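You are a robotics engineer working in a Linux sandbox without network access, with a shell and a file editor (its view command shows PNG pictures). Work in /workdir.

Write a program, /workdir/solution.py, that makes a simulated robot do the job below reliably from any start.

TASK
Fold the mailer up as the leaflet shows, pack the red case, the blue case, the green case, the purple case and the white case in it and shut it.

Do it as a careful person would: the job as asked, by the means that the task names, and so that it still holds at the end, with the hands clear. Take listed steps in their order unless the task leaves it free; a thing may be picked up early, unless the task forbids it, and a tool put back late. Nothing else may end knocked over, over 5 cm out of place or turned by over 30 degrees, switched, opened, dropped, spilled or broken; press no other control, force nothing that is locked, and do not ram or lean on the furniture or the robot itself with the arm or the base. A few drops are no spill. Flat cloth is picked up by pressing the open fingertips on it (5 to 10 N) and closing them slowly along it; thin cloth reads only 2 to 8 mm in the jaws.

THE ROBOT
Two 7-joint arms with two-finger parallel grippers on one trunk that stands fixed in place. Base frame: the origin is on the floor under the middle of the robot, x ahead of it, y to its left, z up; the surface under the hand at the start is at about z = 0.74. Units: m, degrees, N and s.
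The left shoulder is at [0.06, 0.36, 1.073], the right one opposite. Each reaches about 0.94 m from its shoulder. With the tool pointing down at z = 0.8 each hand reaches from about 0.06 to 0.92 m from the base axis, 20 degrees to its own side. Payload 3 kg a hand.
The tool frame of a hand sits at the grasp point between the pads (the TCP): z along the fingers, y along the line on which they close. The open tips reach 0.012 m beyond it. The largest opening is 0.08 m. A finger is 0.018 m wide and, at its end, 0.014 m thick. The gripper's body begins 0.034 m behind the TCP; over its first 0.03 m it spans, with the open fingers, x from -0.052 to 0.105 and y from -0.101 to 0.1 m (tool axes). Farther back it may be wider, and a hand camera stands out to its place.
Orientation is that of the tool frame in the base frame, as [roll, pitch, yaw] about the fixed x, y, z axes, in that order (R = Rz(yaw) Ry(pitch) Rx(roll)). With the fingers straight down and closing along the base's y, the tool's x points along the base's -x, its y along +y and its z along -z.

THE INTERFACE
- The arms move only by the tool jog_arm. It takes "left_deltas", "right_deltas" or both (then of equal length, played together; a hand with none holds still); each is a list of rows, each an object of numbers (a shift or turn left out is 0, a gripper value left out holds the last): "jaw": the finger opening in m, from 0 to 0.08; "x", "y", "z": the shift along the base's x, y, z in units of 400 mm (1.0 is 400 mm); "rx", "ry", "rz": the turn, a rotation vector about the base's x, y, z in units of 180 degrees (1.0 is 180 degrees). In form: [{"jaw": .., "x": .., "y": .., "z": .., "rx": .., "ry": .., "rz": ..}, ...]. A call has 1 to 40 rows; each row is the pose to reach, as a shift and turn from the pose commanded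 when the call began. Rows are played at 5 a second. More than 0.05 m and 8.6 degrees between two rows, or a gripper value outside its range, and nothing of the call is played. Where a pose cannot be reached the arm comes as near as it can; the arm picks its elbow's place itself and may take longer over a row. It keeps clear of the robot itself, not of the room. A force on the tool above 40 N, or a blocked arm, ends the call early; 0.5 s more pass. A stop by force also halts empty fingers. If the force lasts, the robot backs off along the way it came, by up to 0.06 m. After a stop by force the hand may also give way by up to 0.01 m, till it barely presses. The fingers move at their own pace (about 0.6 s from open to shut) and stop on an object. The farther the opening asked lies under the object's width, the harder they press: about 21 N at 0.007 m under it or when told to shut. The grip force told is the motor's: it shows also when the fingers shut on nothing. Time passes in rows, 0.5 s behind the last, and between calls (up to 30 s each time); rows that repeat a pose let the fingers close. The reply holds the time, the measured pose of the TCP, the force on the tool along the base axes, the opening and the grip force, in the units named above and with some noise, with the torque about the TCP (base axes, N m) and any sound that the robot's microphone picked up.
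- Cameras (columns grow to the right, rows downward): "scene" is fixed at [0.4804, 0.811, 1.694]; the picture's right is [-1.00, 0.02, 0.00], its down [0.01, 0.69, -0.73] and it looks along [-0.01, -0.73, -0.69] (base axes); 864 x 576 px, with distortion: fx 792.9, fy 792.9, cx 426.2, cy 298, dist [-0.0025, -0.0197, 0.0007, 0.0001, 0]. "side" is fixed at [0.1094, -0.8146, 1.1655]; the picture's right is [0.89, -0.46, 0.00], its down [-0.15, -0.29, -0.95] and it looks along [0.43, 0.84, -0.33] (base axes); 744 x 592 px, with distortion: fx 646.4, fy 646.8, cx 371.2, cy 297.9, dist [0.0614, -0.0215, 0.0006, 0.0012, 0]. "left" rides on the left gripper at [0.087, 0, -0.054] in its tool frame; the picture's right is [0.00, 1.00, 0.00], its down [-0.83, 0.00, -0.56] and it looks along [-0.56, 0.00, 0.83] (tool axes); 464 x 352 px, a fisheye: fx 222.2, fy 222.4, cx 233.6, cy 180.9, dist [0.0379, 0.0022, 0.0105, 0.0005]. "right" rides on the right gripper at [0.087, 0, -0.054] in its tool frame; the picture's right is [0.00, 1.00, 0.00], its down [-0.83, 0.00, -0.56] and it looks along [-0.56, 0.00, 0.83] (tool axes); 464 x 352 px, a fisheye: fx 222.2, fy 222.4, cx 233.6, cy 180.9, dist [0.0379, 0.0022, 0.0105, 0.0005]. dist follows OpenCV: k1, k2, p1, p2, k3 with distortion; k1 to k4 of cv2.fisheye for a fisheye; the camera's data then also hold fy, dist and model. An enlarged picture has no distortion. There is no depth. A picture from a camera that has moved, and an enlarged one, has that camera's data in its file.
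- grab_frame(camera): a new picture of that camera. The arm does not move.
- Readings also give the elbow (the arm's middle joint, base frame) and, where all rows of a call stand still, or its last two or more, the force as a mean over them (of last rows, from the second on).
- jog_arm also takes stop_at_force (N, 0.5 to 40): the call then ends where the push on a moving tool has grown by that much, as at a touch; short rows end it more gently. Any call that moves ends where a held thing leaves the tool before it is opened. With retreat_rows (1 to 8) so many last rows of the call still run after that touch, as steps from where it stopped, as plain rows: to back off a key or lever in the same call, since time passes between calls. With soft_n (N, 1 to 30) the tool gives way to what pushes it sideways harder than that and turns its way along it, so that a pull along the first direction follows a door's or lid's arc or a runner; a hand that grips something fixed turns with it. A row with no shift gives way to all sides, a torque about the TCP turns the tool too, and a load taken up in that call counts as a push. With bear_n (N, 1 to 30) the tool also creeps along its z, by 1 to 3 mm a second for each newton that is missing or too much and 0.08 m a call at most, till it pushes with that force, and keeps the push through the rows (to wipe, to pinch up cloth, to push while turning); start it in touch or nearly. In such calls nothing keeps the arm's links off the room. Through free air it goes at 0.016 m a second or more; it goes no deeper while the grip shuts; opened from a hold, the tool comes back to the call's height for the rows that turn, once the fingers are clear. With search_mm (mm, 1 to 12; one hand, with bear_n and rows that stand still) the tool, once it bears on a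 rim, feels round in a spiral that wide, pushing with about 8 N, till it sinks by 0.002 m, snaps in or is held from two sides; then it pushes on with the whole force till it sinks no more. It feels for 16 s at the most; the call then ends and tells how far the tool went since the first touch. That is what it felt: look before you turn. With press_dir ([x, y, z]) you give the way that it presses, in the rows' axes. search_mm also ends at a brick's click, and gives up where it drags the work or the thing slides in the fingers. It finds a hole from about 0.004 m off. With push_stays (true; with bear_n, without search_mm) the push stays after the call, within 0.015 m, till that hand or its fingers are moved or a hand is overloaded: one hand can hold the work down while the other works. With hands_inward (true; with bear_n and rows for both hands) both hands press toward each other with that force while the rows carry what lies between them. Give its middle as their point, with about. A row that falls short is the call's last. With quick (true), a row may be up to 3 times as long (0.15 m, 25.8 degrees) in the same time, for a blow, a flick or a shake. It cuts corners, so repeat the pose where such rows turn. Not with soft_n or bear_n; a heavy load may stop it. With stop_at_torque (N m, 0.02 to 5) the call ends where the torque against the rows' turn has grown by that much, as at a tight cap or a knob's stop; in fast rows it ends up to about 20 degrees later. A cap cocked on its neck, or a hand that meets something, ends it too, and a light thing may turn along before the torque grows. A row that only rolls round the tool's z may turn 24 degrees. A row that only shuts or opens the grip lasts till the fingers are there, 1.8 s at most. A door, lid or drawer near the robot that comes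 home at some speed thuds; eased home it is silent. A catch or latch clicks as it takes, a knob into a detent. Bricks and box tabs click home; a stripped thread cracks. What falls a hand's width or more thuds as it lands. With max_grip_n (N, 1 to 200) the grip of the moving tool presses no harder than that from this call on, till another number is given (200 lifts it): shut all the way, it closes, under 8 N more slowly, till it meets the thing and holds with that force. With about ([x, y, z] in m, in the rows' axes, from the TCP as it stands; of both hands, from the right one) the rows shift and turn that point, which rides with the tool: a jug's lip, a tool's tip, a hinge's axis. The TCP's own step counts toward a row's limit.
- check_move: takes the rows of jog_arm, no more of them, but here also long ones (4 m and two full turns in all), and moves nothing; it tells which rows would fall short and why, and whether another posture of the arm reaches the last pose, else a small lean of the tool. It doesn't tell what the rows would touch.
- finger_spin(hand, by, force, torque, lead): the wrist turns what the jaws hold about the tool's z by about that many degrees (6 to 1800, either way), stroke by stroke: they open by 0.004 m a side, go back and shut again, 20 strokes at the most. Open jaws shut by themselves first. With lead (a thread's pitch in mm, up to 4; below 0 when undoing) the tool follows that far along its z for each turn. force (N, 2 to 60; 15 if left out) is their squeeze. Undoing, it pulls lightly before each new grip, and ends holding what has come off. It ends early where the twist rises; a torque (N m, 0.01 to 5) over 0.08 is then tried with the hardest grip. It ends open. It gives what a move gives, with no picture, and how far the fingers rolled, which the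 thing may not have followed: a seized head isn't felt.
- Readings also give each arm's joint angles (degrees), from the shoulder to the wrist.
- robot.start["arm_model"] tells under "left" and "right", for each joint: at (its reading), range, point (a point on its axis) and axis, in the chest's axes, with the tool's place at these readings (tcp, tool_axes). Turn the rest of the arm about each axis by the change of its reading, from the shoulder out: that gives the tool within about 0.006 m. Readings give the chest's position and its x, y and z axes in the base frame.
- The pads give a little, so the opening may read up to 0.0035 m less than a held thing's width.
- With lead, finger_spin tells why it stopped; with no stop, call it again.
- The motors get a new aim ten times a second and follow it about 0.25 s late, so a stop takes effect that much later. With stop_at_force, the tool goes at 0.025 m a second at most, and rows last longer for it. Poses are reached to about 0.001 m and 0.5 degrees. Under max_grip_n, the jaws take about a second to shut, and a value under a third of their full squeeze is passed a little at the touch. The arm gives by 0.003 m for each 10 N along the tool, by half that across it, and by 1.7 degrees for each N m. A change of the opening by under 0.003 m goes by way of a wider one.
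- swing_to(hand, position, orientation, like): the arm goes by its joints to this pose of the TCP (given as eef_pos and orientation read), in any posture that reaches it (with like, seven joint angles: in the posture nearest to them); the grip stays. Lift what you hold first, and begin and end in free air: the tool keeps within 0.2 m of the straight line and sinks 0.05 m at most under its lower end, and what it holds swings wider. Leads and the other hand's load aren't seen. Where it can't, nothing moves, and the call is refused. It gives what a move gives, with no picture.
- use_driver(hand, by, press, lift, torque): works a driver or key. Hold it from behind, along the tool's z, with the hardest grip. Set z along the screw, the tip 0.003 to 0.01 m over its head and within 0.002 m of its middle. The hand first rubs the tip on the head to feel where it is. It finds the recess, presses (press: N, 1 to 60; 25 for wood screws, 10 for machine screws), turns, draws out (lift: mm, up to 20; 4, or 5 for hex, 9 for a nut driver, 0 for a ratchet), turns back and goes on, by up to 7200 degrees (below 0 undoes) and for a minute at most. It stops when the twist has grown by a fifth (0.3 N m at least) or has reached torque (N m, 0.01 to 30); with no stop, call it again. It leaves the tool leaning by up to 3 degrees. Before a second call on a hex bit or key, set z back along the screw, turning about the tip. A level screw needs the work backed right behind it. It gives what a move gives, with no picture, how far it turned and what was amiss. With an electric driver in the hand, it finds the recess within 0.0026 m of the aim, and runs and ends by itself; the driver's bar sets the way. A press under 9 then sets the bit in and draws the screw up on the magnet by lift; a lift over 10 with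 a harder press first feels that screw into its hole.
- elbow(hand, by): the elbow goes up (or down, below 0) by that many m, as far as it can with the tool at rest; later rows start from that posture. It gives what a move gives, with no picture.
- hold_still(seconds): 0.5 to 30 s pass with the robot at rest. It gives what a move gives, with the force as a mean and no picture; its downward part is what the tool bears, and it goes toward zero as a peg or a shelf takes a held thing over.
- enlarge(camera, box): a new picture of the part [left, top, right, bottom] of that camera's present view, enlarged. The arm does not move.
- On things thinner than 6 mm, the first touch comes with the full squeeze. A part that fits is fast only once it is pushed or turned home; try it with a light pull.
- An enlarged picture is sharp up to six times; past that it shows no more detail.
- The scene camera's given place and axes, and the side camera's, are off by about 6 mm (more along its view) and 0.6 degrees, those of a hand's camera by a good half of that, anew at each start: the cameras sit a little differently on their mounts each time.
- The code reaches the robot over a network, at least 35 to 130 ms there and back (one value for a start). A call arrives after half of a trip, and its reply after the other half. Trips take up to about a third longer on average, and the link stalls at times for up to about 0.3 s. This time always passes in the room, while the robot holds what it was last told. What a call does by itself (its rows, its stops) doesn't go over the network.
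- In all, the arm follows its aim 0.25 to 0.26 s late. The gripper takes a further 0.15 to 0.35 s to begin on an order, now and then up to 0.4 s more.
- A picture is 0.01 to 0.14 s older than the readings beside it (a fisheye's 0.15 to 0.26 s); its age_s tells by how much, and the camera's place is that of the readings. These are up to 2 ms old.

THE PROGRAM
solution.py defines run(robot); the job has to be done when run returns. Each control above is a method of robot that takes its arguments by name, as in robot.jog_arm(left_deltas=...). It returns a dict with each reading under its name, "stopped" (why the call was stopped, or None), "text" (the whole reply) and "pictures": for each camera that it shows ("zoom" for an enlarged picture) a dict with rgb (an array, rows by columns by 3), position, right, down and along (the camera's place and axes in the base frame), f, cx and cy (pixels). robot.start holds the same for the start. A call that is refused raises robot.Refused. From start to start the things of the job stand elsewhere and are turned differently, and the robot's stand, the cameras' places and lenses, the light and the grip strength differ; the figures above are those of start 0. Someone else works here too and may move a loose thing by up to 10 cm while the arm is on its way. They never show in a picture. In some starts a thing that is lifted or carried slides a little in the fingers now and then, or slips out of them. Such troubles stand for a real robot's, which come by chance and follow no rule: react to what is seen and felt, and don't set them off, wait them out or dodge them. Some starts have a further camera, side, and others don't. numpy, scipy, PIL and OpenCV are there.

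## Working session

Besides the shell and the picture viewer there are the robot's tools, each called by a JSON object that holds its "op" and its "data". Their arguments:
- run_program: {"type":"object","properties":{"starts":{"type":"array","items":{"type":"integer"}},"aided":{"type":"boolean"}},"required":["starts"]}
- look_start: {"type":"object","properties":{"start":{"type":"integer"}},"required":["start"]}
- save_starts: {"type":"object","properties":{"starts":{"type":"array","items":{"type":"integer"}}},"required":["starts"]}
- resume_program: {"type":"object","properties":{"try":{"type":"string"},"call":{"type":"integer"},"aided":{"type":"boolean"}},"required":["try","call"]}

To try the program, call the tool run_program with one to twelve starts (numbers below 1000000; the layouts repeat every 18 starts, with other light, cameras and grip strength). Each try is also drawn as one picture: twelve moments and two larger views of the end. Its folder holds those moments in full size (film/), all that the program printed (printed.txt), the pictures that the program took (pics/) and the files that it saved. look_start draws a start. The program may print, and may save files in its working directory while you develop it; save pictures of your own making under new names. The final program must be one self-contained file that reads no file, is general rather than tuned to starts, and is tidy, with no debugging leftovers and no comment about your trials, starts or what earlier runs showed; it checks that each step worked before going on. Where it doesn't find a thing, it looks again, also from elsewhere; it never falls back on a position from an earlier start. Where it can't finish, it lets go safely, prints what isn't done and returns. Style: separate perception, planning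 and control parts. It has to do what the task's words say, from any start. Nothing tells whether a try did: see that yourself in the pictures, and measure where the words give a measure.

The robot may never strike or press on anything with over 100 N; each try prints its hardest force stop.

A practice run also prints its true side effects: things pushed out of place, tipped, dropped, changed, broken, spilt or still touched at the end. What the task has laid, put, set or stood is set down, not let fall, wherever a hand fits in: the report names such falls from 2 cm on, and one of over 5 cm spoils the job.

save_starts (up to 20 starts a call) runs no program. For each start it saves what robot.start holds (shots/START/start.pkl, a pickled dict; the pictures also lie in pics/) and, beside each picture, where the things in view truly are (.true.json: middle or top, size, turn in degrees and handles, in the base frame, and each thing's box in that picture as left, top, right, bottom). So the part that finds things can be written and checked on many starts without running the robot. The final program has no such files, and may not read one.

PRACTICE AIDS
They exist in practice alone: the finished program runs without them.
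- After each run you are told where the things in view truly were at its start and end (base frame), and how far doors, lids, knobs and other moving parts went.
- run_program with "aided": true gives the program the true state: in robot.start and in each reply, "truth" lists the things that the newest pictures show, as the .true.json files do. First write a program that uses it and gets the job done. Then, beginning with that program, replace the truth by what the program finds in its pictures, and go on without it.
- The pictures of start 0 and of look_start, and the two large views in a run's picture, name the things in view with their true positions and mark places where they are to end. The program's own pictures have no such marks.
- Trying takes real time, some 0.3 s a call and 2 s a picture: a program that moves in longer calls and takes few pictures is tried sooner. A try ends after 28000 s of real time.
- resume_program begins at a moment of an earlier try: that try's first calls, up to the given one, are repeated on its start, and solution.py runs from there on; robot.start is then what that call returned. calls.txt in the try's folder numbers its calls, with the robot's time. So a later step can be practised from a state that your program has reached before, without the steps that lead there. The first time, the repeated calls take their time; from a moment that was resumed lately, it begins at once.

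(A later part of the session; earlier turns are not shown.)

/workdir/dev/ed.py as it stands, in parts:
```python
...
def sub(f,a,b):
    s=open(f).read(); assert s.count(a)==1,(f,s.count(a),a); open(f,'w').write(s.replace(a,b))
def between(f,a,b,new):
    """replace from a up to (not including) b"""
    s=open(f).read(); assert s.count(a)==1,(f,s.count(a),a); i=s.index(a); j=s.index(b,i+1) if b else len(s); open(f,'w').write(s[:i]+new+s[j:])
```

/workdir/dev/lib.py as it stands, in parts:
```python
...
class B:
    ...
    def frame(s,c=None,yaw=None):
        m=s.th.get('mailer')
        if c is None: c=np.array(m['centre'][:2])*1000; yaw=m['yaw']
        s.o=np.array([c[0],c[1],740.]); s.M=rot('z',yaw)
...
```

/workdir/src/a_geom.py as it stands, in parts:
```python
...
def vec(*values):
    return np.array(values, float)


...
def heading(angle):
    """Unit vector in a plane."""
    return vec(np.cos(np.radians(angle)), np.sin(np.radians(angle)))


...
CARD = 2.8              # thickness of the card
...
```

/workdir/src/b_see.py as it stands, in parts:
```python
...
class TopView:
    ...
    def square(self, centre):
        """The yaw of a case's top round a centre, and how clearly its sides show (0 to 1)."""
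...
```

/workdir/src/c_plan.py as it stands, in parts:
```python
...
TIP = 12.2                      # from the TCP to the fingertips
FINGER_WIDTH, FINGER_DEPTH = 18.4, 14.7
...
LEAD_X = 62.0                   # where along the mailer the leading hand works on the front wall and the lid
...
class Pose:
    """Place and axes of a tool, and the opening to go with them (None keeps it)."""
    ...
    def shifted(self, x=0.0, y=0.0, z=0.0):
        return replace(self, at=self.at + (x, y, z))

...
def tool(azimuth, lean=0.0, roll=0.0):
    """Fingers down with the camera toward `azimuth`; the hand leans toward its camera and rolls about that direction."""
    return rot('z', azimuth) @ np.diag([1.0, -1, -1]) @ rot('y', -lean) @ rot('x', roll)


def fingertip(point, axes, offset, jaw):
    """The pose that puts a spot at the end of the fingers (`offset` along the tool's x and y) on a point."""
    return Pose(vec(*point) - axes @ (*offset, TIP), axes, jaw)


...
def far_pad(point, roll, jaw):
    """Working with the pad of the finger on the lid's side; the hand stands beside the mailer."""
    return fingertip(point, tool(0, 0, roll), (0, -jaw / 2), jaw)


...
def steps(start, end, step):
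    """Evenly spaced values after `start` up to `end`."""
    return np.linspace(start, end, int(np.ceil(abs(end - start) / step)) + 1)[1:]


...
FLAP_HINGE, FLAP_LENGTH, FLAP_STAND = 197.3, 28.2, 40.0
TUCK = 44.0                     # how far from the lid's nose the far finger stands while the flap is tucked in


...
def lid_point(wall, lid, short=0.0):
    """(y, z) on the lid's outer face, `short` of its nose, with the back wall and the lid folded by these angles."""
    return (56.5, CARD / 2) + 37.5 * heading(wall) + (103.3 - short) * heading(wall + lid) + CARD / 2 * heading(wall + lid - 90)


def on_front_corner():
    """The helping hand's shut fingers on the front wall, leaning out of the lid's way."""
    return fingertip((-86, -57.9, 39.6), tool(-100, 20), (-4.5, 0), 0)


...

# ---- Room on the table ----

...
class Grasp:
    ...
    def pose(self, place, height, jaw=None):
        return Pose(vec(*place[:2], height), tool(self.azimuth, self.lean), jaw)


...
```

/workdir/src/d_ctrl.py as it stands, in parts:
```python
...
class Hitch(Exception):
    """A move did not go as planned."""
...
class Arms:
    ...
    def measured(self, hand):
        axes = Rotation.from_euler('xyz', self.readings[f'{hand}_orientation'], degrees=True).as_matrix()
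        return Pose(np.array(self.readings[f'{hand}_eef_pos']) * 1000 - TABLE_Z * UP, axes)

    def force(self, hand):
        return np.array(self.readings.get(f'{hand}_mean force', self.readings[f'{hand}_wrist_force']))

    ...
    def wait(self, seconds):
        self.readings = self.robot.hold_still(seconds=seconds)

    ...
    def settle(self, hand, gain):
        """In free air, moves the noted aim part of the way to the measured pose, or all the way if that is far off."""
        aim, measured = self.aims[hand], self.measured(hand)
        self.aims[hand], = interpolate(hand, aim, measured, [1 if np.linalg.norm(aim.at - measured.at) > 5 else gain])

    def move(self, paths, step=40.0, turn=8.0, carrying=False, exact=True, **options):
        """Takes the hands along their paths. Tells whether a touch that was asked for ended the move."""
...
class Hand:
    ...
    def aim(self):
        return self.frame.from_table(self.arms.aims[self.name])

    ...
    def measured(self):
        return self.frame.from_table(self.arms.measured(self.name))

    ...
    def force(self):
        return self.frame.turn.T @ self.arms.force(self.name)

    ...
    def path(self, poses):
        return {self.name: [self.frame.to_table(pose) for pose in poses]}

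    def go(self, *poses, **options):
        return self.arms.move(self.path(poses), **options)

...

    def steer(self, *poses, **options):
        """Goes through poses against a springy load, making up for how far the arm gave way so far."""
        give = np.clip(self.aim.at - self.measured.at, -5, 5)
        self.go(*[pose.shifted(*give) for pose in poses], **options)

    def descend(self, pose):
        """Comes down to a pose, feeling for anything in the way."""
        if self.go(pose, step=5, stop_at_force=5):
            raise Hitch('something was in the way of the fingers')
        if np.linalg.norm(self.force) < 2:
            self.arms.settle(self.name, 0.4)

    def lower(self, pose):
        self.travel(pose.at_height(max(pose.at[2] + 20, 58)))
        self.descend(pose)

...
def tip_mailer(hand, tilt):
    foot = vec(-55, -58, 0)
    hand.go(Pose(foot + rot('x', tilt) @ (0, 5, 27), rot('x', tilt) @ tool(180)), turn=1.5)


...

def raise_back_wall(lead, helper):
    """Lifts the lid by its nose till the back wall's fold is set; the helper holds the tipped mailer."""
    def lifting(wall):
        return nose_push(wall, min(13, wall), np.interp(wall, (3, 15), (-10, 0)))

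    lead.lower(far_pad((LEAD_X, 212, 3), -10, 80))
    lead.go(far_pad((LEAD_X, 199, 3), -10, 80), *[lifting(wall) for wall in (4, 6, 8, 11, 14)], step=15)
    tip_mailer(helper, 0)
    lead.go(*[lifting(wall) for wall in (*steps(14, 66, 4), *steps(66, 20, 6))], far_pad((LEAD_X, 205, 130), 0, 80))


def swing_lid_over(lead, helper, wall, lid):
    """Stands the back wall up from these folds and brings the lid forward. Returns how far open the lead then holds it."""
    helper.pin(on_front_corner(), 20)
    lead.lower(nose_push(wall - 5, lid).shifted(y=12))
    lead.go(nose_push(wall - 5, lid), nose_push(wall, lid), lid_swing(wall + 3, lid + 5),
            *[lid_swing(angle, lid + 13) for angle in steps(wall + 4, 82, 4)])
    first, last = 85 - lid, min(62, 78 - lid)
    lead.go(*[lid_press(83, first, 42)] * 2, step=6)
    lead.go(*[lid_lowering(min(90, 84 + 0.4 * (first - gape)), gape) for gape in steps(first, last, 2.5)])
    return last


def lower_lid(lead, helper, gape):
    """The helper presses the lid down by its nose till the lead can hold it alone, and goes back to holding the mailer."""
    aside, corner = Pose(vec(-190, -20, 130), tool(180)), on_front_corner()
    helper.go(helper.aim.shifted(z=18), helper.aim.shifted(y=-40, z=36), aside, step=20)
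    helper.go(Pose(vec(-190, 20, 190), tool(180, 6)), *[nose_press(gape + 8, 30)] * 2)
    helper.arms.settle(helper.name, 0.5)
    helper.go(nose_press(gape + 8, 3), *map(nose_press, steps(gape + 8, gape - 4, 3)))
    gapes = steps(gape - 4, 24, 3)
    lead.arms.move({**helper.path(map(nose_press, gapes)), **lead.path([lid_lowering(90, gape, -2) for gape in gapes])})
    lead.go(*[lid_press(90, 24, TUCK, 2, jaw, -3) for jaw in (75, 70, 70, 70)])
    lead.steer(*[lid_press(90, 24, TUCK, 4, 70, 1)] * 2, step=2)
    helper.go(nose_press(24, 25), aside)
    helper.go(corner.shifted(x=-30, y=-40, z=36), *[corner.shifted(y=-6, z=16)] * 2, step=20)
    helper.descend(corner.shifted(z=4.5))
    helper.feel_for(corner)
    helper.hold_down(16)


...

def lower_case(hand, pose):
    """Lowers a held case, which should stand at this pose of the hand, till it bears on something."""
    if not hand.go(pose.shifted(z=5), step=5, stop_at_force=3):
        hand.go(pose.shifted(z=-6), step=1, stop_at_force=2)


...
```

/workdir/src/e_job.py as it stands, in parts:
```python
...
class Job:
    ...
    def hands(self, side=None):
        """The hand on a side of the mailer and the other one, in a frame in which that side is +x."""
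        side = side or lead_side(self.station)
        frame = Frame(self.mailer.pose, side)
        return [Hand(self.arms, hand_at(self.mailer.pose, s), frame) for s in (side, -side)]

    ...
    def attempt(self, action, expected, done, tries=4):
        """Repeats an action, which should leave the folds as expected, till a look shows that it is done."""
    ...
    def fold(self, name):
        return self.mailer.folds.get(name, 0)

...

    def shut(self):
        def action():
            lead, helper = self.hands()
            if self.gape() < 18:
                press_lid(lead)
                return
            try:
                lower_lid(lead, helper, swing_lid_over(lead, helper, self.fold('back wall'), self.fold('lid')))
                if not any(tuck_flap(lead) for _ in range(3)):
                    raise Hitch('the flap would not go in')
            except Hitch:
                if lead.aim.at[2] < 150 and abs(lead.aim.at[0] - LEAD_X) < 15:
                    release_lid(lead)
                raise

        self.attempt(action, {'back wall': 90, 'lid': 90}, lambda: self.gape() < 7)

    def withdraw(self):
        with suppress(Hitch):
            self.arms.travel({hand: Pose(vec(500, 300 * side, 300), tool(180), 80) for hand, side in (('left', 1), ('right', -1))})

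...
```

View /workdir/runs/073_start13/film.png

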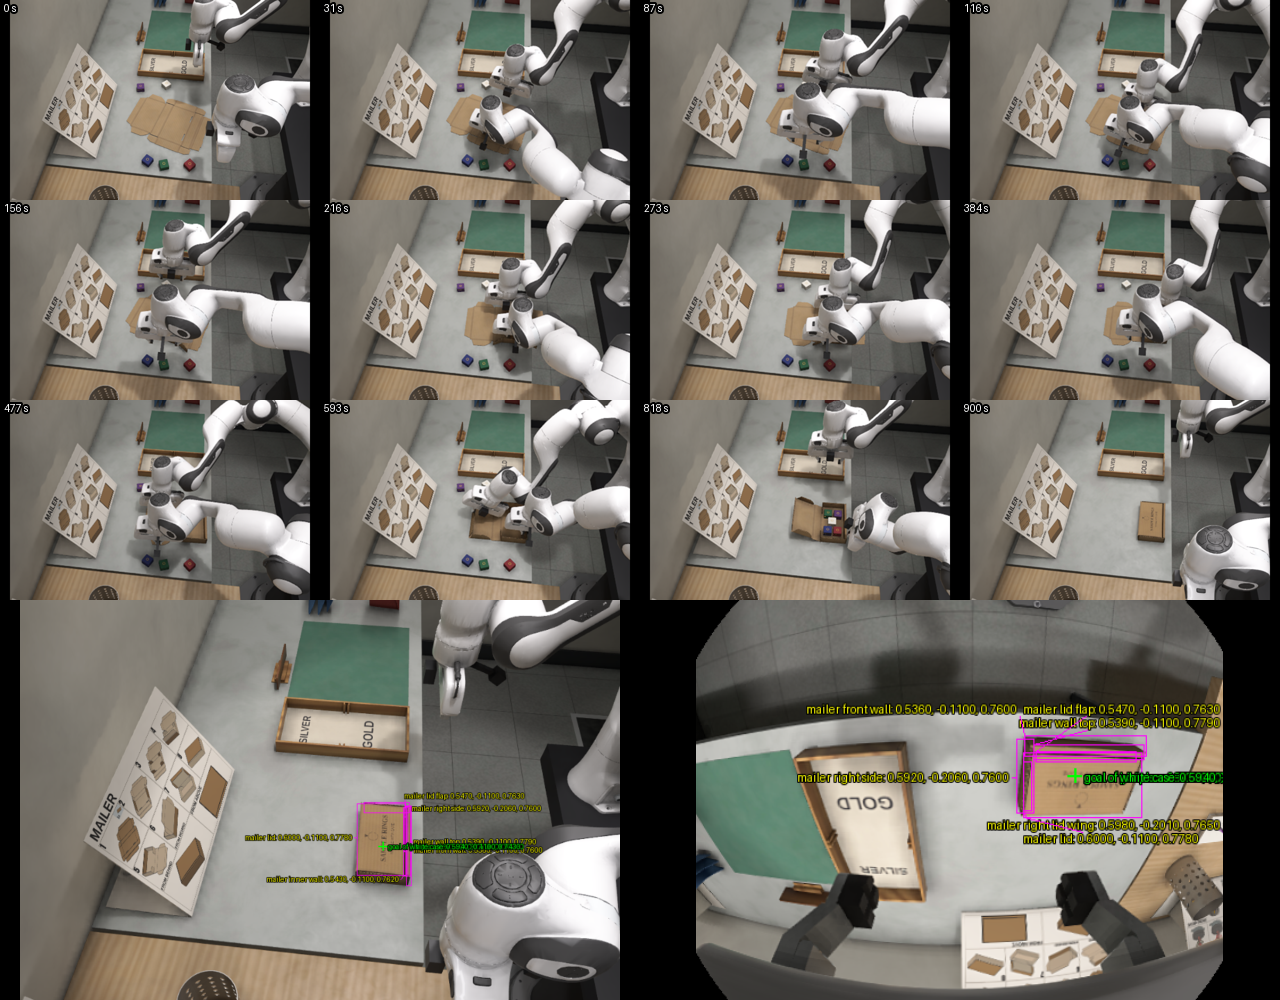

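```bash
cd /workdir && for r in 068_start0 068_start3 069_start4; do ./lg $r 8 | grep -E "==|tuck|steer" | head -14; done; grep -l -i "horn" runs/*/solution.py | head
```

```text
== 068_start0
350 832s steer<tuck_flap |r 62,-37.8,73.1 F1,1,1 j79.2 | 
351 833s steer<tuck_flap |r 62,-36.0,74.2 F0,0,2 j75.3 | l=63 M-0.2,-2.3,-96 t0
352 834s steer<tuck_flap |r 62,-33.7,73.7 F-1,1,1 j71.8 | 
353 835s steer<tuck_flap |r 63,-32.3,74.0 F0,0,2 j67.6 |  M1.1,-5.2,-97 t0
354 837s steer<tuck_flap |r 60,-26.3,74.3 F0,1,3 j58.3 | l=59 f=93 M-0.5,-9.4,-97 t0 LEFT7
355 841s steer<tuck_flap |r 61,-22.8,66.1 F-0,-1,2 j41.3 | l=65 f=125
356 842s steer<tuck_flap |r 62,-21.2,67.0 F-0,-1,4 j42.0 | 
357 843s steer<tuck_flap |r 62,-22.7,66.7 F-1,-0,4 j42.3 | 
358 845s steer<tuck_flap |r 62,-23.1,64.4 F0,-1,4 j41.7 | l=70
359 846s steer<tuck_flap |r 62,-23.2,63.5 F0,-1,3 j41.7 | l=72 f=128
360 847s steer<tuck_flap |r 62,-24.2,63.7 F0,-0,4 j43.1 | f=126
361 849s steer<tuck_flap |r 62,-23.4,63.4 F1,-0,6 j44.3 | l=76 f=123
362 850s steer<tuck_flap |r 62,-23.2,61.9 F-0,-0,9 j45.2 | l=80 f=120
== 068_start3
364 868s steer<tuck_flap |r 62,-37.0,73.8 F-0,0,2 j79.6 | 
365 870s steer<tuck_flap |r 62,-36.8,73.5 F0,1,2 j75.7 |  M0.2,-3.3,-88 t0
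366 871s steer<tuck_flap |r 62,-34.7,74.3 F-0,0,2 j72.1 | 
367 872s steer<tuck_flap |r 62,-31.2,74.0 F1,0,2 j68.2 | 
368 875s steer<tuck_flap |r 61,-25.4,72.5 F2,-1,3 j50.7 | l=61 f=102 M-1.0,-6.3,-88 t0 LEFT12
369 876s steer<tuck_flap |r 62,-22.7,69.9 F2,-0,4 j42.7 | l=64 f=116 M0.2,-3.3,-88 t0 LEFT4
370 878s steer<tuck_flap |r 63,-21.8,65.4 F-0,-1,5 j42.0 | l=68 M0.2,-1.3,-87 t0
371 879s steer<tuck_flap |r 62,-21.9,67.1 F1,-0,3 j41.9 | l=66
372 880s steer<tuck_flap |r 61,-22.6,66.9 F0,-0,3 j41.8 |  M-1.8,-1.2,-88 t0
373 881s steer<tuck_flap |r 62,-23.8,64.5 F-1,-0,3 j41.6 | l=70
374 882s steer<tuck_flap |r 62,-23.6,63.3 F-0,-1,2 j41.5 | l=72 M0.3,-0.3,-88 t0
375 884s steer<tuck_flap |r 62,-23.9,63.1 F0,-1,2 j41.7 | 
376 885s steer<tuck_flap |r 62,-24.3,62.1 F1,-0,3 j41.7 | l=75 f=113
== 069_start4
315 744s steer<lower_lid |l 62,-33.5,73.1 F0,-0,-0 j69.7/0 | 
317 746s steer<tuck_flap |l 62,-33.4,73.5 F-1,0,2 j69.7/0 | 
318 752s steer<tuck_flap |l 62,-21.2,66.6 F-0,-0,3 j40.8/3 | f=120 M0.6,-2.0,-93 t0
319 753s steer<tuck_flap |l 62,-21.4,67.8 F-1,-0,3 j41.1/4 | 
320 755s steer<tuck_flap |l 62,-22.6,66.0 F0,-1,4 j41.1/4 | 
321 756s steer<tuck_flap |l 62,-23.8,64.2 F0,0,3 j41.0/4 | l=70
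322 757s steer<tuck_flap |l 62,-23.4,63.9 F0,-1,3 j41.0/3 | l=72
323 758s steer<tuck_flap |l 62,-24.2,63.3 F-1,0,3 j41.1/4 | 
324 760s steer<tuck_flap |l 62,-24.0,61.7 F1,-1,4 j41.7/4 | l=76
325 761s steer<tuck_flap |l 62,-23.7,61.1 F2,-0,6 j42.3/8 | l=78 f=115
326 763s steer<tuck_flap |l 62,-31.3,60.0 F0,0,2 j58.4/0 | l=81 f=94
327 764s steer<tuck_flap |l 62,-30.0,61.0 F-0,0,3 j58.4/0 | l=85 f=90
328 765s steer<tuck_flap |l 62,-31.2,57.7 F-0,1,2 j58.3/0 | l=88
```

```bash
cd /workdir && for r in 073_start19 073_start20 073_start23; do ./lg $r 8 | head -28; done
```

```text
== 073_start19
#### 8 shutting the lid (call 334, 774 s)
336 780s swing_elbow<pin J[[27, -4, -9, 145, -1, 39, -71], [0, -8, 39, 160, -25, 10, 52]] | 
338 783s descend<lower |r -87,-66.2,54.4 F0,1,-0 j0.1/20 | 
339 785s feel_for<touch |r -87,-66.7,50.2 F1,-0,1 j0.1/20 |  touch
340 788s hold_down<hold_down |r -87,-66.5,49.2 F-2,-0,18 j0.1/21 | 
342 792s descend<lower |l 63,157.9,52.4 F0,0,0 j79.9/0 |r y-66.6 F21 | 
343 796s swing_lid_over<shut |l 64,15.2,142.0 F1,1,-1 j79.9/0 |r y-67.8 F21 | l=9 M1.3,-2.9,-87 t2
344 798s swing_lid_over<shut |l 62,18.0,113.8 F0,1,2 j79.9/0 |r y-65.5 F20 | f=78 M1.0,-1.7,-87 t0
345 800s swing_lid_over<shut |l 62,0.5,107.2 F4,-2,20 j79.9/0 |r y-66.8 F19 | l=14 f=70
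346 804s lower_lid<shut |l y0.9 F19 |r -190,-21.6,130.8 F1,0,-0 j0.1/20 | bw=91
347 806s lower_lid<shut |l y0.8 F19 |r -80,20.8,178.2 F-0,1,-0 j0.1/20 | 
348 807s lower_lid<shut |r -76,3.0,140.7 F-2,-2,7 j0.1/19 | l=33 M3.7,1.3,-86 t0
349 810s lower_lid<shut |l -63,-37.4,79.8 F-1,1,0 j79.9/0 |r 75,-37.2,93.8 F-1,0,2 j0.1/20 | l=66 f=63 M-6.1,5.0,-85 t0
350 812s lower_lid<shut |l 62,-32.3,77.8 F-0,-0,0 j70.1/0 | 
351 813s steer<lower_lid |l 62,-32.8,74.4 F-0,0,-1 j70.1/0 | 
352 814s lower_lid<shut |r -188,-17.0,128.3 F0,1,-0 j0.1/20 | 
353 818s lower_lid<shut |r -87,-72.7,64.6 F0,0,0 j0.1/20 | 
354 819s descend<lower_lid |l y-32.8 F3 |r -86,-66.4,53.1 F-1,1,1 j0.1/20 | 
355 822s feel_for<lower_lid |r -88,-66.1,44.1 F0,0,0 j0.1/20 |  M6.7,3.4,-84 t0
356 824s grip<release_lid |l 63,-32.9,74.7 F0,-0,2 j80.1/0 | l=63
357 831s release_lid<shut |l 62,81.3,178.1 F0,1,0 j80.1/0 | l=34 f=57 M2.2,-14.7,-74 t0
  PRINT Looking again: the fingers found nothing to stand on
  FIT 2v matched 0.87 cpu 3.2 err [ 1.6 -0.4 -0.1] w+=107/98 w-=104/94 f=65/57 bw=50/91 l=34/34
  CASES  blue:[448.  66.] m0.80 e4.7 a0
  CASES  purple:[430. -39.] m0.83 e3.4 a-1
  CASES  white:[439.  14.] m0.86 e3.7 a0
362 844s swing_elbow<pin J[[28, -3, -8, 144, -1, 39, -69], [2, -8, 37, 163, -3, 4, 17]] | 
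== 073_start20
#### 8 shutting the lid (call 338, 806 s)
340 812s swing_elbow<pin J[[22, -7, -9, 148, -2, 38, -75], [7, -3, 35, 155, -37, 13, 64]] | 
342 816s descend<lower |r -88,-67.5,53.4 F1,0,0 j0.0/23 | 
343 818s feel_for<touch |r -88,-66.6,50.6 F0,0,-0 j0.0/23 |  touch
344 820s hold_down<hold_down |r -87,-66.5,49.7 F-3,-2,19 j0.0/23 | 
346 824s descend<lower |l 61,157.9,52.6 F1,0,-1 j79.9/0 |r y-66.6 F20 | 
347 828s swing_lid_over<shut |l 62,14.0,142.5 F1,1,-0 j79.9/0 |r y-67.0 F20 | l=25 M2.2,-4.1,-84 t1
348 830s swing_lid_over<shut |l 62,17.6,112.6 F0,1,3 j79.9/0 |r y-66.2 F19 | l=23 f=73 be-=88
349 833s swing_lid_over<shut |l 62,-1.4,101.6 F1,-0,9 j79.9/0 |r y-66.6 F19 | l=32 f=65
350 836s lower_lid<shut |l y-1.6 F6 |r -190,-20.0,127.9 F-0,0,0 j0.0/23 | bw=81 l=34
351 839s lower_lid<shut |l y-1.4 F5 |r -80,23.3,175.4 F-0,0,0 j0.0/23 | 
352 841s lower_lid<shut |r -78,2.9,140.2 F-3,-1,2 j0.0/23 | l=37
353 844s lower_lid<shut |l -63,-36.1,79.6 F0,-0,-0 j79.9/0 |r 77,-37.5,94.9 F2,-0,0 j0.0/23 | l=66 f=63 M-5.5,-1.7,-84 t0
354 845s lower_lid<shut |l 62,-32.2,77.7 F0,0,0 j70.4/0 | 
355 846s steer<lower_lid |l 61,-32.1,73.7 F-1,0,0 j70.4/0 | 
356 849s lower_lid<shut |l y-32.1 F3 |r -191,-20.2,130.2 F0,0,0 j0.0/23 | l=63 be-=90
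357 852s lower_lid<shut |r -85,-73.3,65.0 F0,-0,0 j0.0/23 | 
358 854s descend<lower_lid |r -86,-66.9,53.8 F0,-0,0 j0.0/22 | 
359 856s feel_for<lower_lid |r -86,-66.3,49.2 F0,1,1 j0.0/23 |  touch
360 858s hold_down<hold_down |r -86,-65.8,48.5 F-3,-2,15 j0.0/23 | 
361 860s steer<tuck_flap |l 61,-32.8,72.9 F0,-0,2 j69.8/0 |r y-66.3 F16 | 
362 862s steer<tuck_flap |l 62,-23.5,74.4 F-1,0,-0 j57.4/0 |r y-66.3 F16 | l=54 M5.7,-5.3,-82 t0 LEFT10
363 865s steer<tuck_flap |l 63,-19.0,71.9 F2,4,10 j42.2/6 |r y-66.1 F16 | f=67 LEFT14
364 868s steer<tuck_flap |l 63,-20.1,71.4 F7,0,16 j44.6/18 |r y-66.1 F16 | l=58 f=61
365 869s steer<tuck_flap |l 62,-21.2,69.0 F11,1,20 j47.0/28 |r y-66.3 F16 | l=63 f=53
366 872s steer<tuck_flap |l 61,-33.4,70.9 F1,5,6 j71.4/6 |r y-66.6 F16 | wt=87 l=53 M10.5,-15.4,-75 t0
367 873s steer<tuck_flap |l 62,-30.3,76.2 F1,1,2 j62.4/2 |r y-66.4 F16 | l=48 f=65 LEFT4
== 073_start23
#### 8 shutting the lid (call 363, 863 s)
365 869s swing_elbow<pin J[[27, -8, -13, 149, -3, 38, -74], [0, -5, 44, 156, -34, 12, 64]] | 
367 873s descend<lower |r -87,-66.6,53.9 F0,-0,-1 j0.0/13 | 
368 874s feel_for<touch |r -87,-66.0,50.5 F-0,-0,0 j0.0/15 |  touch
369 877s hold_down<hold_down |r -87,-65.5,49.8 F-3,-1,19 j0.0/14 | 
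371 881s descend<lower |l 63,156.8,52.8 F-0,-1,-1 j79.5/0 |r y-66.0 F19 | 
372 885s swing_lid_over<shut |l 62,13.5,142.1 F-0,1,-0 j79.5/1 |r y-67.0 F20 | l=9 M1.9,-3.7,-87 t1
373 887s swing_lid_over<shut |l 62,16.5,112.4 F-1,1,2 j79.8/1 |r y-65.5 F20 | l=7 f=81
374 890s swing_lid_over<shut |l 61,-1.1,107.1 F4,-1,19 j79.9/1 |r y-66.1 F19 | l=15 f=70
375 894s lower_lid<shut |l y-0.9 F18 |r -189,-20.4,128.9 F0,1,0 j0.0/14 | bw=91
376 895s lower_lid<shut |l y-0.9 F20 |r -76,21.8,177.8 F0,0,1 j0.0/14 | 
377 897s lower_lid<shut |r -78,3.1,141.0 F-1,-2,6 j0.0/14 | l=33 f=72
378 900s lower_lid<shut |l -62,-37.2,79.2 F1,1,0 j79.3/0 |r 78,-37.3,93.6 F0,-0,1 j0.0/14 | l=66 f=66 M-4.8,2.8,-86 t0
379 902s lower_lid<shut |l 62,-32.5,77.5 F-0,0,-0 j69.5/0 |r y-36.9 F2 | 
380 903s steer<lower_lid |l 61,-33.3,73.1 F-0,-0,-0 j69.5/0 | 
381 905s lower_lid<shut |r -193,-19.9,129.2 F-0,0,-0 j0.0/14 | 
382 908s lower_lid<shut |r -88,-70.5,64.6 F0,0,-0 j0.0/14 | l=64 M4.8,-0.0,-84 t0
383 910s descend<lower_lid |r -88,-64.8,52.9 F-1,-0,-0 j0.0/14 | 
384 912s feel_for<lower_lid |r -88,-66.0,47.1 F-1,-0,1 j0.0/14 |  touch
385 915s hold_down<hold_down |r -88,-65.7,14.7 F-1,-0,4 j0.0/14 | l=67 M5.6,4.0,-82 t0
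386 916s steer<tuck_flap |l 61,-32.1,73.8 F-0,0,2 j69.5/0 |r y-65.9 F15 | 
387 919s steer<tuck_flap |l 60,-25.2,75.1 F-0,-0,2 j57.4/2 |r y-66.0 F16 | l=57 f=97 M1.8,-1.5,-78 t0 LEFT10
388 922s steer<tuck_flap |l 62,-21.2,67.5 F0,-0,8 j43.9/6 |r y-66.0 F15 | l=61 f=114 M3.8,-1.5,-78 t0
389 924s steer<tuck_flap |l 62,-20.8,68.0 F0,1,10 j45.0/9 |r y-66.0 F15 | f=112
390 925s steer<tuck_flap |l 62,-21.5,68.3 F2,1,16 j47.0/12 |r y-66.0 F16 | f=108
391 928s steer<tuck_flap |l 62,-33.7,67.6 F-0,4,-1 j73.0/5 |r y-66.5 F17 | l=67 f=72 M6.2,-11.4,-73 t0
392 931s steer<tuck_flap |l 62,-28.1,69.8 F-0,-1,2 j62.9/0 |r y-65.8 F14 | iw=95 f=69 M3.6,-10.0,-72 t0 LEFT16
```

```bash
cd /workdir && cp -r src src_073 && cat dev/ed.py && python3 - <<'E'
exec(open('dev/ed.py').read())
sub(C,"TUCK = 44.0                     # how far from the lid's nose the far finger stands while the flap is tucked in\n","")
between(C,"def on_front_corner():","# ---- Room on the table ----",'''def nose_lift(wall):
    """The far pad behind the lid's nose, raising the back wall from the flat."""
    slope = wall + min(13, wall)
    y, z = lid_point(wall, slope - wall) - 2.5 * np.clip((80 - wall) / 50, 0, 1) * heading(slope)
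    return far_pad((LEAD_X, y, z - 11), np.interp(wall, (3, 15), (-10, 0)), 80)


LID_LEAN, LID_SHORT = 35.0, 41.0        # how the hand that shuts the lid leans back, and how far from the nose it presses
TUCK_GAPE = 23.0                        # how far open the lid stands while the flap is bent under


def from_behind(point, lean, corner=-1):
    """The front (-1) or back (1) edge of the shut fingertips on a point (y, z) in the middle of the mailer."""
    return fingertip((0, *point), tool(90, lean), (corner * FINGER_WIDTH / 2, 0), 0)


def from_front(point, lean):
    """The inner edges of the open fingertips on a point (y, z), to both sides of the middle of the mailer."""
    return fingertip((0, *point), tool(-90, lean), (-FINGER_WIDTH / 2, 0), 80)


def front_stop(y):
    """Fingers against the front wall, with the gripper's body clear of the flap's arc."""
    return from_front((-57.9 + y, 32), 45)


def lid_swing(wall, lid):
    """The fingers push the lid's nose while the lid leans back, and move down the lid as it comes upright."""
    slope = wall + lid
    lean = np.interp(slope, (45, 90), (0, LID_LEAN))
    nose = lid_point(wall, lid) - np.interp(slope, (40, 70), (2.5, 0)) * heading(slope)
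    return from_behind(nose - np.interp(slope, (70, 95), (11, LID_SHORT)) * heading(max(slope, 90 - lean)), lean)


def lid_press(gape):
    """The fingertips roll on the lid, which stands `gape` degrees open, from their front edge to their back edge."""
    rolled = gape < LID_LEAN
    return from_behind(lid_point(90, 90 - gape, LID_SHORT + FINGER_WIDTH * rolled), LID_LEAN, 1 if rolled else -1)


def flap_push(gape, flap):
    """The fingers hold the flap folded by `flap`, near its tip as long as that keeps them above the front wall."""
    way = 180 - gape + flap
    hinge = lid_point(90, 90 - gape) + CARD / 2 * (heading(way - 90) - heading(90 - gape))
    return from_front(hinge + min(22, (47.5 - hinge[1]) / heading(way)[1]) * heading(way), 25)


''')
between(D,"def raise_back_wall(","def lower_case(",'''def raise_back_wall(lead, helper):
    """Lifts the lid by its nose till the back wall's fold is set; the helper holds the tipped mailer."""
    lead.lower(far_pad((LEAD_X, 212, 3), -10, 80))
    lead.go(far_pad((LEAD_X, 199, 3), -10, 80), *map(nose_lift, (4, 6, 8, 11, 14)), step=15)
    tip_mailer(helper, 0)
    lead.go(*map(nose_lift, (*steps(14, 66, 4), *steps(66, 20, 6))), far_pad((LEAD_X, 205, 130), 0, 80))


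def stop_front(hand):
    """Sets the open fingers before the front wall. The mailer is pushed against them from now on, which keeps it square."""
    hand.lower(front_stop(-12))
    hand.go(*[front_stop(2)] * 3, step=3)
    hand.frame.origin += hand.frame.turn @ (0, hand.measured.at[1] - front_stop(0).at[1], 0)


def swing_lid_over(hand, wall, lid):
    """Stands the back wall up from these folds and brings the lid down till its flap hangs over the front wall."""
    hand.lower(lid_swing(wall - 5, lid).shifted(y=12))
    bent = min(lid + 12, 85 - TUCK_GAPE)
    hand.go(lid_swing(wall - 5, lid), lid_swing(wall, lid), lid_swing(wall + 3, lid + 5),
            *[lid_swing(angle, bent) for angle in steps(wall + 4, 90, 3)])
    hand.go(*map(lid_press, steps(90 - bent, TUCK_GAPE, 3)), lid_press(TUCK_GAPE))


def tuck_flap(back, front, extra):
    """One hand bends the flap under while the other lowers the lid. Tells whether the flap went in behind the front wall."""
    back.steer(*[lid_press(TUCK_GAPE)] * 3)
    first = flap_push(TUCK_GAPE, 50)
    front.go(front.aim.shifted(y=-20), *[first.shifted(y=-15)] * 2, step=15)
    front.arms.settle(front.name, 0.5)
    front.go(*[flap_push(TUCK_GAPE, flap) for flap in (*steps(45, 105 + extra, 4), 105 + extra)])
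    for gape in 20, 17, 14, 12, 10:
        goals = {back: lid_press(gape), front: flap_push(gape, min(107, 92 + gape) + extra * (gape > 12))}
        back.arms.move({name: path for hand, goal in goals.items() for name, path in hand.path([hand.offset(goal)] * 4).items()})
        if back.force[2] > 18:
            return False
    return True


def press_home(hand):
    """Presses down a lid whose flap is in, and gives its fold time to set."""
    for gape in 6, 2, -2:
        hand.steer(*[lid_press(gape)] * 4)
        if hand.force[2] > 22:
            break
    hand.arms.wait(5)


def shut_lid(back, front, wall, lid):
    stop_front(front)
    swing_lid_over(back, wall, lid)
    try:
        tucked = any(tuck_flap(back, front, extra) for extra in (0, 4, 8))
    finally:
        front.go(front.aim.shifted(y=-10, z=2), from_front((-85, 45), 45), step=15)
    if not tucked:
        back.go(*map(lid_press, steps(TUCK_GAPE, 80, 6)), lid_swing(50, 35).shifted(y=15))
        raise Hitch('the flap would not go in')
    press_home(back)
    back.go(back.aim.shifted(z=15), back.aim.shifted(y=30, z=70), step=8)


def press_lid(hand):
    """Presses home a lid that has come up a little."""
    home = Pose(vec(20, -32, 38 + TIP), tool(0), 0)
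    hand.lower(home.shifted(z=45))
    hand.go(home, step=2, stop_at_force=8)


''')
between(D,"    def steer(self","    def descend(",'''    def offset(self, pose):
        """The aim that gets the hand to a pose against a springy load, going by how far the arm gave way so far."""
        return pose.shifted(*np.clip(self.aim.at - self.measured.at, -5, 5))

    def steer(self, *poses):
        self.go(*map(self.offset, poses))

''')
between(J,"    def shut(self):","    def withdraw(",'''    def shut(self):
        def action():
            lead, helper = self.hands()
            if self.gape() < 18:
                press_lid(lead)
            else:
                shut_lid(lead, helper, self.fold('back wall'), self.fold('lid'))

        self.attempt(action, {'back wall': 90, 'lid': 90}, lambda: self.gape() < 7)

''')
E
grep -n "steer" src/*.py; for s in 7 13 19 20 23; do ./mk dev 9 073_start$s 8; done; ./mk dev 9 073_start19 8
```

```text
B,C,D,J,A='src/b_see.py','src/c_plan.py','src/d_ctrl.py','src/e_job.py','src/a_geom.py'
def sub(f,a,b):
    s=open(f).read(); assert s.count(a)==1,(f,s.count(a),a); open(f,'w').write(s.replace(a,b))
def between(f,a,b,new):
    """replace from a up to (not including) b"""
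    s=open(f).read(); assert s.count(a)==1,(f,s.count(a),a); i=s.index(a); j=s.index(b,i+1) if b else len(s); open(f,'w').write(s[:i]+new+s[j:])
src/d_ctrl.py:226:    def steer(self, *poses):
src/d_ctrl.py:455:    back.steer(*[lid_press(TUCK_GAPE)] * 3)
src/d_ctrl.py:471:        hand.steer(*[lid_press(gape)] * 4)
resume /workdir/runs/073_start7 call 322
resume /workdir/runs/073_start13 call 348
resume /workdir/runs/073_start19 call 334
resume /workdir/runs/073_start20 call 338
resume /workdir/runs/073_start23 call 363
resume /workdir/runs/073_start19 call 334
```

{"op": "resume_program", "data": {"try": "073_start19", "call": 334, "aided": true}}

```text
start 19: the program ran to its end; ended at 839 s after 26 calls; force stops 0; side effects: none; picture: runs/074_start19/film.png
truly, at the start (base frame, m): mailer middle [0.562, 0.04, 0.741], turned -105.0 degrees; red case middle [0.412, 0.189, 0.753], turned -14.0 degrees; mailer inside top [0.564, 0.04, 0.743], turned -105.0 degrees; blue case middle [0.744, 0.205, 0.753], turned -24.0 degrees; green case middle [0.631, 0.214, 0.753], turned -130.0 degrees; purple case middle [0.65, -0.19, 0.753], turned 41.0 degrees; white case middle [0.568, -0.203, 0.753], turned -154.0 degrees; mailer left front ear middle [0.518, 0.17, 0.741], turned to 0.0 degrees (shut 90.0, open 0.0); claw ring pattern middle [0.561, 0.437, 0.766], turned -99.0 degrees; mailer left side middle [0.591, 0.151, 0.741], turned to 0.0 degrees (shut 90.0, open 0.0); mailer inner wall middle [0.447, 0.07, 0.741], turned to -0.0 degrees (shut 90.0, open 0.0); mailer wall top middle [0.468, 0.065, 0.741], turned to -0.0 degrees (shut 90.0, open 0.0); wooden cloth tray middle [0.564, -0.37, 0.76], turned -90.0 degrees; mailer front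 wall middle [0.489, 0.059, 0.741], turned to -0.0 degrees (shut 90.0, open 0.0); claw ring pattern middle [0.561, 0.479, 0.766], turned -87.0 degrees; mailer right side middle [0.533, -0.071, 0.741], turned to 0.0 degrees (shut 90.0, open 0.0)
truly, at the end (base frame, m): mailer middle [0.455, 0.006, 0.741], turned -88.0 degrees; red case middle [0.434, 0.053, 0.756], turned 2.0 degrees; mailer inside top [0.456, 0.006, 0.743], turned -88.0 degrees; blue case middle [0.482, 0.056, 0.756], turned 3.0 degrees; green case middle [0.484, -0.039, 0.756], turned -178.0 degrees; purple case middle [0.439, -0.04, 0.756], turned 1.0 degrees; white case middle [0.459, 0.009, 0.756], turned -88.0 degrees; wooden cloth tray middle [0.564, -0.37, 0.76], turned -90.0 degrees; claw ring pattern middle [0.561, 0.437, 0.766], turned -99.0 degrees; claw ring pattern middle [0.561, 0.479, 0.766], turned -87.0 degrees; mailer left lid wing middle [0.458, 0.098, 0.764], turned to 92.4 degrees (shut 90.0, open 0.0); mailer left side middle [0.452, 0.103, 0.76], turned to 90.2 degrees (shut 90.0, open 0.0); casting flask middle [0.734, 0.43, 0.816], turned 90.0 degrees; mailer right lid wing middle [0.463, -0.085, 0.764], turned to 94.4 degrees (shut 90.0, open 0.0); mailer right side middle [0.457, -0.09, 0.76], turned to 90.3 degrees (shut 90.0, open 0.0); claw ring pattern middle [0.561, 0.521, 0.766], turned -95.0 degrees
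truly, parts that move: mailer left front ear turns from 90 (shut) to 0 (open) degrees: 0 at the start, -62.5 to 144.2 on the way, 89.5 at the end; mailer left side turns from 90 (shut) to 0 (open) degrees: 0 at the start, 0 to 155.3 on the way, 90.2 at the end; mailer inner wall turns from 90 (shut) to 0 (open) degrees: -0 at the start, -0 to 107.4 on the way, 98.8 at the end; mailer wall top turns from 90 (shut) to 0 (open) degrees: -0 at the start, -0.1 to 98.7 on the way, 79.9 at the end; mailer front wall turns from 90 (shut) to 0 (open) degrees: -0 at the start, -0 to 91.3 on the way, 89.3 at the end; mailer right side turns from 90 (shut) to 0 (open) degrees: 0 at the start, 0 to 157.5 on the way, 90.3 at the end; mailer right back ear turns from 90 (shut) to 0 (open) degrees: 0 at the start, -69.6 to 161.2 on the way, 89.2 at the end; mailer left back ear turns from 90 (shut) to 0 (open) degrees: 0 at the start, -62.5 to 168.2 on the way, 89.2 at the end
```

```bash
cd /workdir && ./lg 074 "8|9" "xxx"; grep TRUE runs/074*/log.txt
```

```text
== 074_start19
#### 8 shutting the lid (call 334, 773 s)
335 779s travel<travel |l 296,48.6,201.6 F-1,0,0 j79.8/0 |r 1,-85.1,60.3 F-0,0,-1 j79.9/0 | fw=89 wt=80 iw=99 s+=90 fe+=90 be+=93 w+=96 s-=90 fe-=90 be-=96 w-=94 M-0.7,-1
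336 780s descend<lower |r -1,-83.8,35.2 F-0,0,0 j79.9/0 | 
337 782s stop_front<shut_lid |r -1,-70.1,35.1 F-0,-0,-0 j79.9/0 |  M-0.8,3.8,-88 t0
338 786s travel<travel |l 1,205.5,71.8 F-0,0,0 j0.0/30 | f=64
339 788s descend<lower |l 1,206.9,53.0 F-0,1,0 j0.0/30 | 
340 793s swing_lid_over<shut_lid |l -0,60.4,105.1 F-0,1,0 j0.0/31 | bw=91 l=9
341 798s swing_lid_over<shut_lid |l -0,17.3,74.2 F-0,1,3 j0.0/32 | l=63
342 799s steer<tuck_flap |l 0,16.3,72.1 F-1,3,2 j0.0/31 | l=66
343 800s tuck_flap<<genexpr> |l y15.0 F4 |r -2,-86.0,78.6 F-0,0,0 j79.9/0 |  M-0.8,-1.1,-88 t0
344 804s tuck_flap<<genexpr> |l y15.8 F3 |r 0,-57.1,65.0 F0,-3,0 j79.9/0 | bw=89 l=70 f=99
345 806s tuck_flap<<genexpr> |l -0,18.4,69.9 F-1,3,3 j0.0/31 |r -0,-53.9,60.1 F0,-3,0 j79.9/0 | l=73
346 807s tuck_flap<<genexpr> |l 1,16.4,69.0 F-0,1,1 j0.0/31 |r -0,-54.5,54.5 F-0,-2,0 j79.9/0 | l=76 M0.8,3.8,-88 t0
347 808s tuck_flap<<genexpr> |l 1,18.1,66.2 F-0,0,4 j0.0/31 |r 1,-54.3,54.6 F0,-0,-0 j79.9/0 | bw=84 l=83 f=88
348 810s tuck_flap<<genexpr> |l -0,15.9,64.0 F0,1,4 j0.0/31 |r -1,-55.8,54.5 F-0,0,0 j79.9/0 | l=85
349 811s tuck_flap<<genexpr> |l -0,15.5,62.8 F-1,1,4 j0.0/31 |r -0,-56.9,54.4 F-0,0,-0 j79.9/0 | 
350 813s shut_lid<shut |r -1,-99.0,47.5 F-1,1,0 j79.9/0 | 
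351 814s steer<press_home |l 0,12.1,61.8 F1,-1,5 j0.0/31 | l=87
352 816s steer<press_home |l -0,12.5,57.4 F0,-2,4 j0.0/31 | l=92 be+=89
353 817s steer<press_home |l 0,12.2,54.2 F-1,-0,3 j0.0/31 | bw=86 l=95 f=84
354 822s wait<press_home |l y15.1 F3 | 
355 825s shut_lid<shut |l 2,40.8,122.4 F-0,-0,-0 j0.0/31 | be-=89
356 829s travel<views |l -131,47.2,169.9 F0,0,-0 j80.1/0 |r 132,41.0,170.2 F0,0,0 j79.9/0 | 
359 832s swing_elbow<raise_elbows J[[24, 5, 3, 140, 0, 36, -63], [20, 6, 8, 138, -2, 36, -60]] | 
  FIT 2v matched 1.00 cpu 3.6 err [ 1.   0.  -0.4] be-=96/89 w+=107/94 w-=103/92 f=65/84 bw=87/86 l=93/95
#### 9 taking the hands clear (call 359, 832 s)
360 839s travel<withdraw |l -293,53.1,300.1 F0,-0,0 j80.1/0 |r 306,34.9,300.2 F0,-0,0 j79.9/0 | 
  TRUE clicks 0 fw=89 wt=80 iw=99 bw=86 l=95 f=84 s+=90 fe+=90 be+=89 w+=94 s-=90 fe-=90 be-=89 w-=92 | r[-48. -19.  16.] b[-49.  29.  16.] g[46. 27. 16.] p[ 45. -18.  16.] w[-3.  4. 16.]
```

View /workdir/runs/074_start19/film.png

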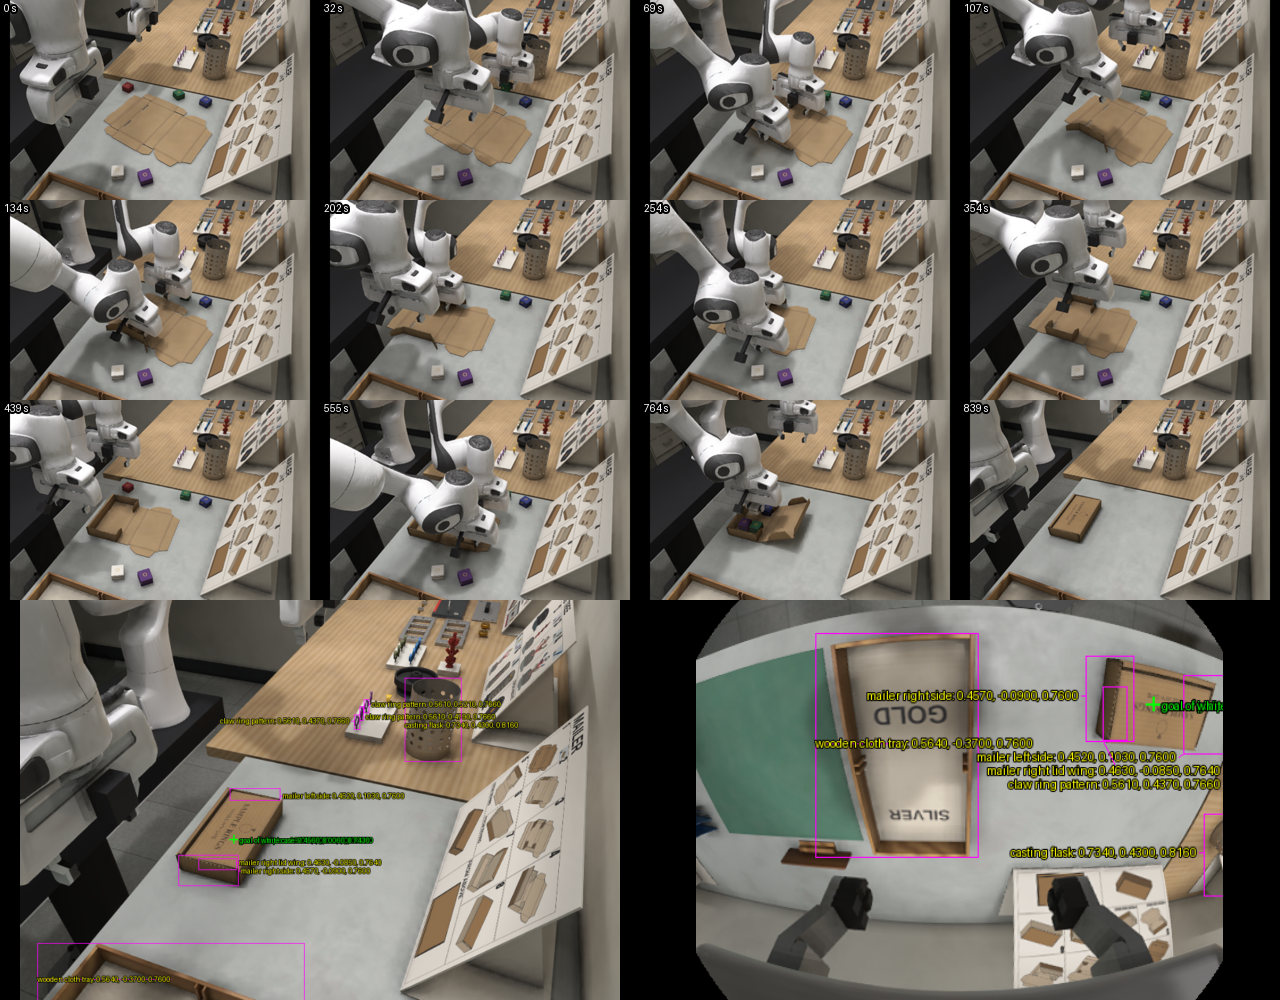

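```bash
cd /workdir && ./mk dev 9 073_start7 8
```

```text
resume /workdir/runs/073_start7 call 322
```

{"op": "resume_program", "data": {"try": "073_start7", "call": 322, "aided": true}}

```text
start 7: the program ran to its end; ended at 811 s after 25 calls; force stops 0; side effects: none; picture: runs/075_start7/film.png
truly, at the start (base frame, m): mailer middle [0.642, 0.082, 0.741], turned -83.0 degrees; red case middle [0.598, 0.284, 0.753], turned -169.0 degrees; mailer inside top [0.643, 0.083, 0.743], turned -83.0 degrees; blue case middle [0.788, 0.307, 0.753], turned 107.0 degrees; green case middle [0.861, 0.273, 0.753], turned 75.0 degrees; purple case middle [0.737, -0.12, 0.753], turned -52.0 degrees; white case middle [0.659, -0.12, 0.753], turned -176.0 degrees; mailer right front ear middle [0.58, -0.041, 0.741], turned to 0.0 degrees (shut 90.0, open 0.0); mailer right side middle [0.655, -0.032, 0.741], turned to 0.0 degrees (shut 90.0, open 0.0); mailer inner wall middle [0.524, 0.068, 0.741], turned to -0.0 degrees (shut 90.0, open 0.0); mailer left front ear middle [0.553, 0.188, 0.741], turned to 0.0 degrees (shut 90.0, open 0.0); mailer wall top middle [0.545, 0.071, 0.741], turned to -0.0 degrees (shut 90.0, open 0.0); mailer front wall middle [0.567, 0.074, 0.741], turned to -0.0 degrees (shut 90.0, open 0.0); wooden cloth tray middle [0.714, -0.27, 0.76], turned -90.0 degrees; mailer left side middle [0.628, 0.197, 0.741], turned to 0.0 degrees (shut 90.0, open 0.0); mailer right back ear middle [0.729, -0.023, 0.741], turned to 0.0 degrees (shut 90.0, open 0.0)
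truly, at the end (base frame, m): mailer middle [0.606, 0.084, 0.741], turned -90.0 degrees; red case middle [0.587, 0.13, 0.756], turned -179.0 degrees; mailer inside top [0.607, 0.084, 0.743], turned -90.0 degrees; blue case middle [0.631, 0.131, 0.756], turned -179.0 degrees; green case middle [0.635, 0.037, 0.756], turned 90.0 degrees; purple case middle [0.588, 0.036, 0.756], turned -90.0 degrees; white case middle [0.611, 0.083, 0.756], turned -180.0 degrees; mailer left lid wing middle [0.61, 0.176, 0.77], turned to 90.8 degrees (shut 90.0, open 0.0); mailer left front ear middle [0.552, 0.158, 0.76], turned to 89.5 degrees (shut 90.0, open 0.0); mailer left side middle [0.605, 0.181, 0.76], turned to 90.3 degrees (shut 90.0, open 0.0); mailer wall top middle [0.552, 0.084, 0.779], turned to 80.9 degrees (shut 90.0, open 0.0); mailer lid flap middle [0.561, 0.084, 0.774], turned to 87.9 degrees (shut 90.0, open 0.0); mailer left back ear middle [0.659, 0.159, 0.76], turned to 89.2 degrees (shut 90.0, open 0.0); mailer lid middle [0.614, 0.084, 0.783], turned to 89.1 degrees (shut 90.0, open 0.0); mailer front wall middle [0.549, 0.084, 0.76], turned to 89.2 degrees (shut 90.0, open 0.0); mailer inner wall middle [0.556, 0.084, 0.761], turned to 97.9 degrees (shut 90.0, open 0.0)
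truly, parts that move: mailer right front ear turns from 90 (shut) to 0 (open) degrees: 0 at the start, -62.7 to 149.9 on the way, 89.4 at the end; mailer right side turns from 90 (shut) to 0 (open) degrees: 0 at the start, 0 to 155.4 on the way, 88.8 at the end; mailer inner wall turns from 90 (shut) to 0 (open) degrees: -0 at the start, -0.1 to 109.3 on the way, 97.9 at the end; mailer left front ear turns from 90 (shut) to 0 (open) degrees: 0 at the start, -65.6 to 143.9 on the way, 89.5 at the end; mailer wall top turns from 90 (shut) to 0 (open) degrees: -0 at the start, -0.4 to 98.8 on the way, 80.9 at the end; mailer front wall turns from 90 (shut) to 0 (open) degrees: -0 at the start, -0 to 91.4 on the way, 89.2 at the end; mailer left side turns from 90 (shut) to 0 (open) degrees: 0 at the start, 0 to 156.3 on the way, 90.3 at the end; mailer right back ear turns from 90 (shut) to 0 (open) degrees: 0 at the start, -62.7 to 150.6 on the way, 89 at the end
```

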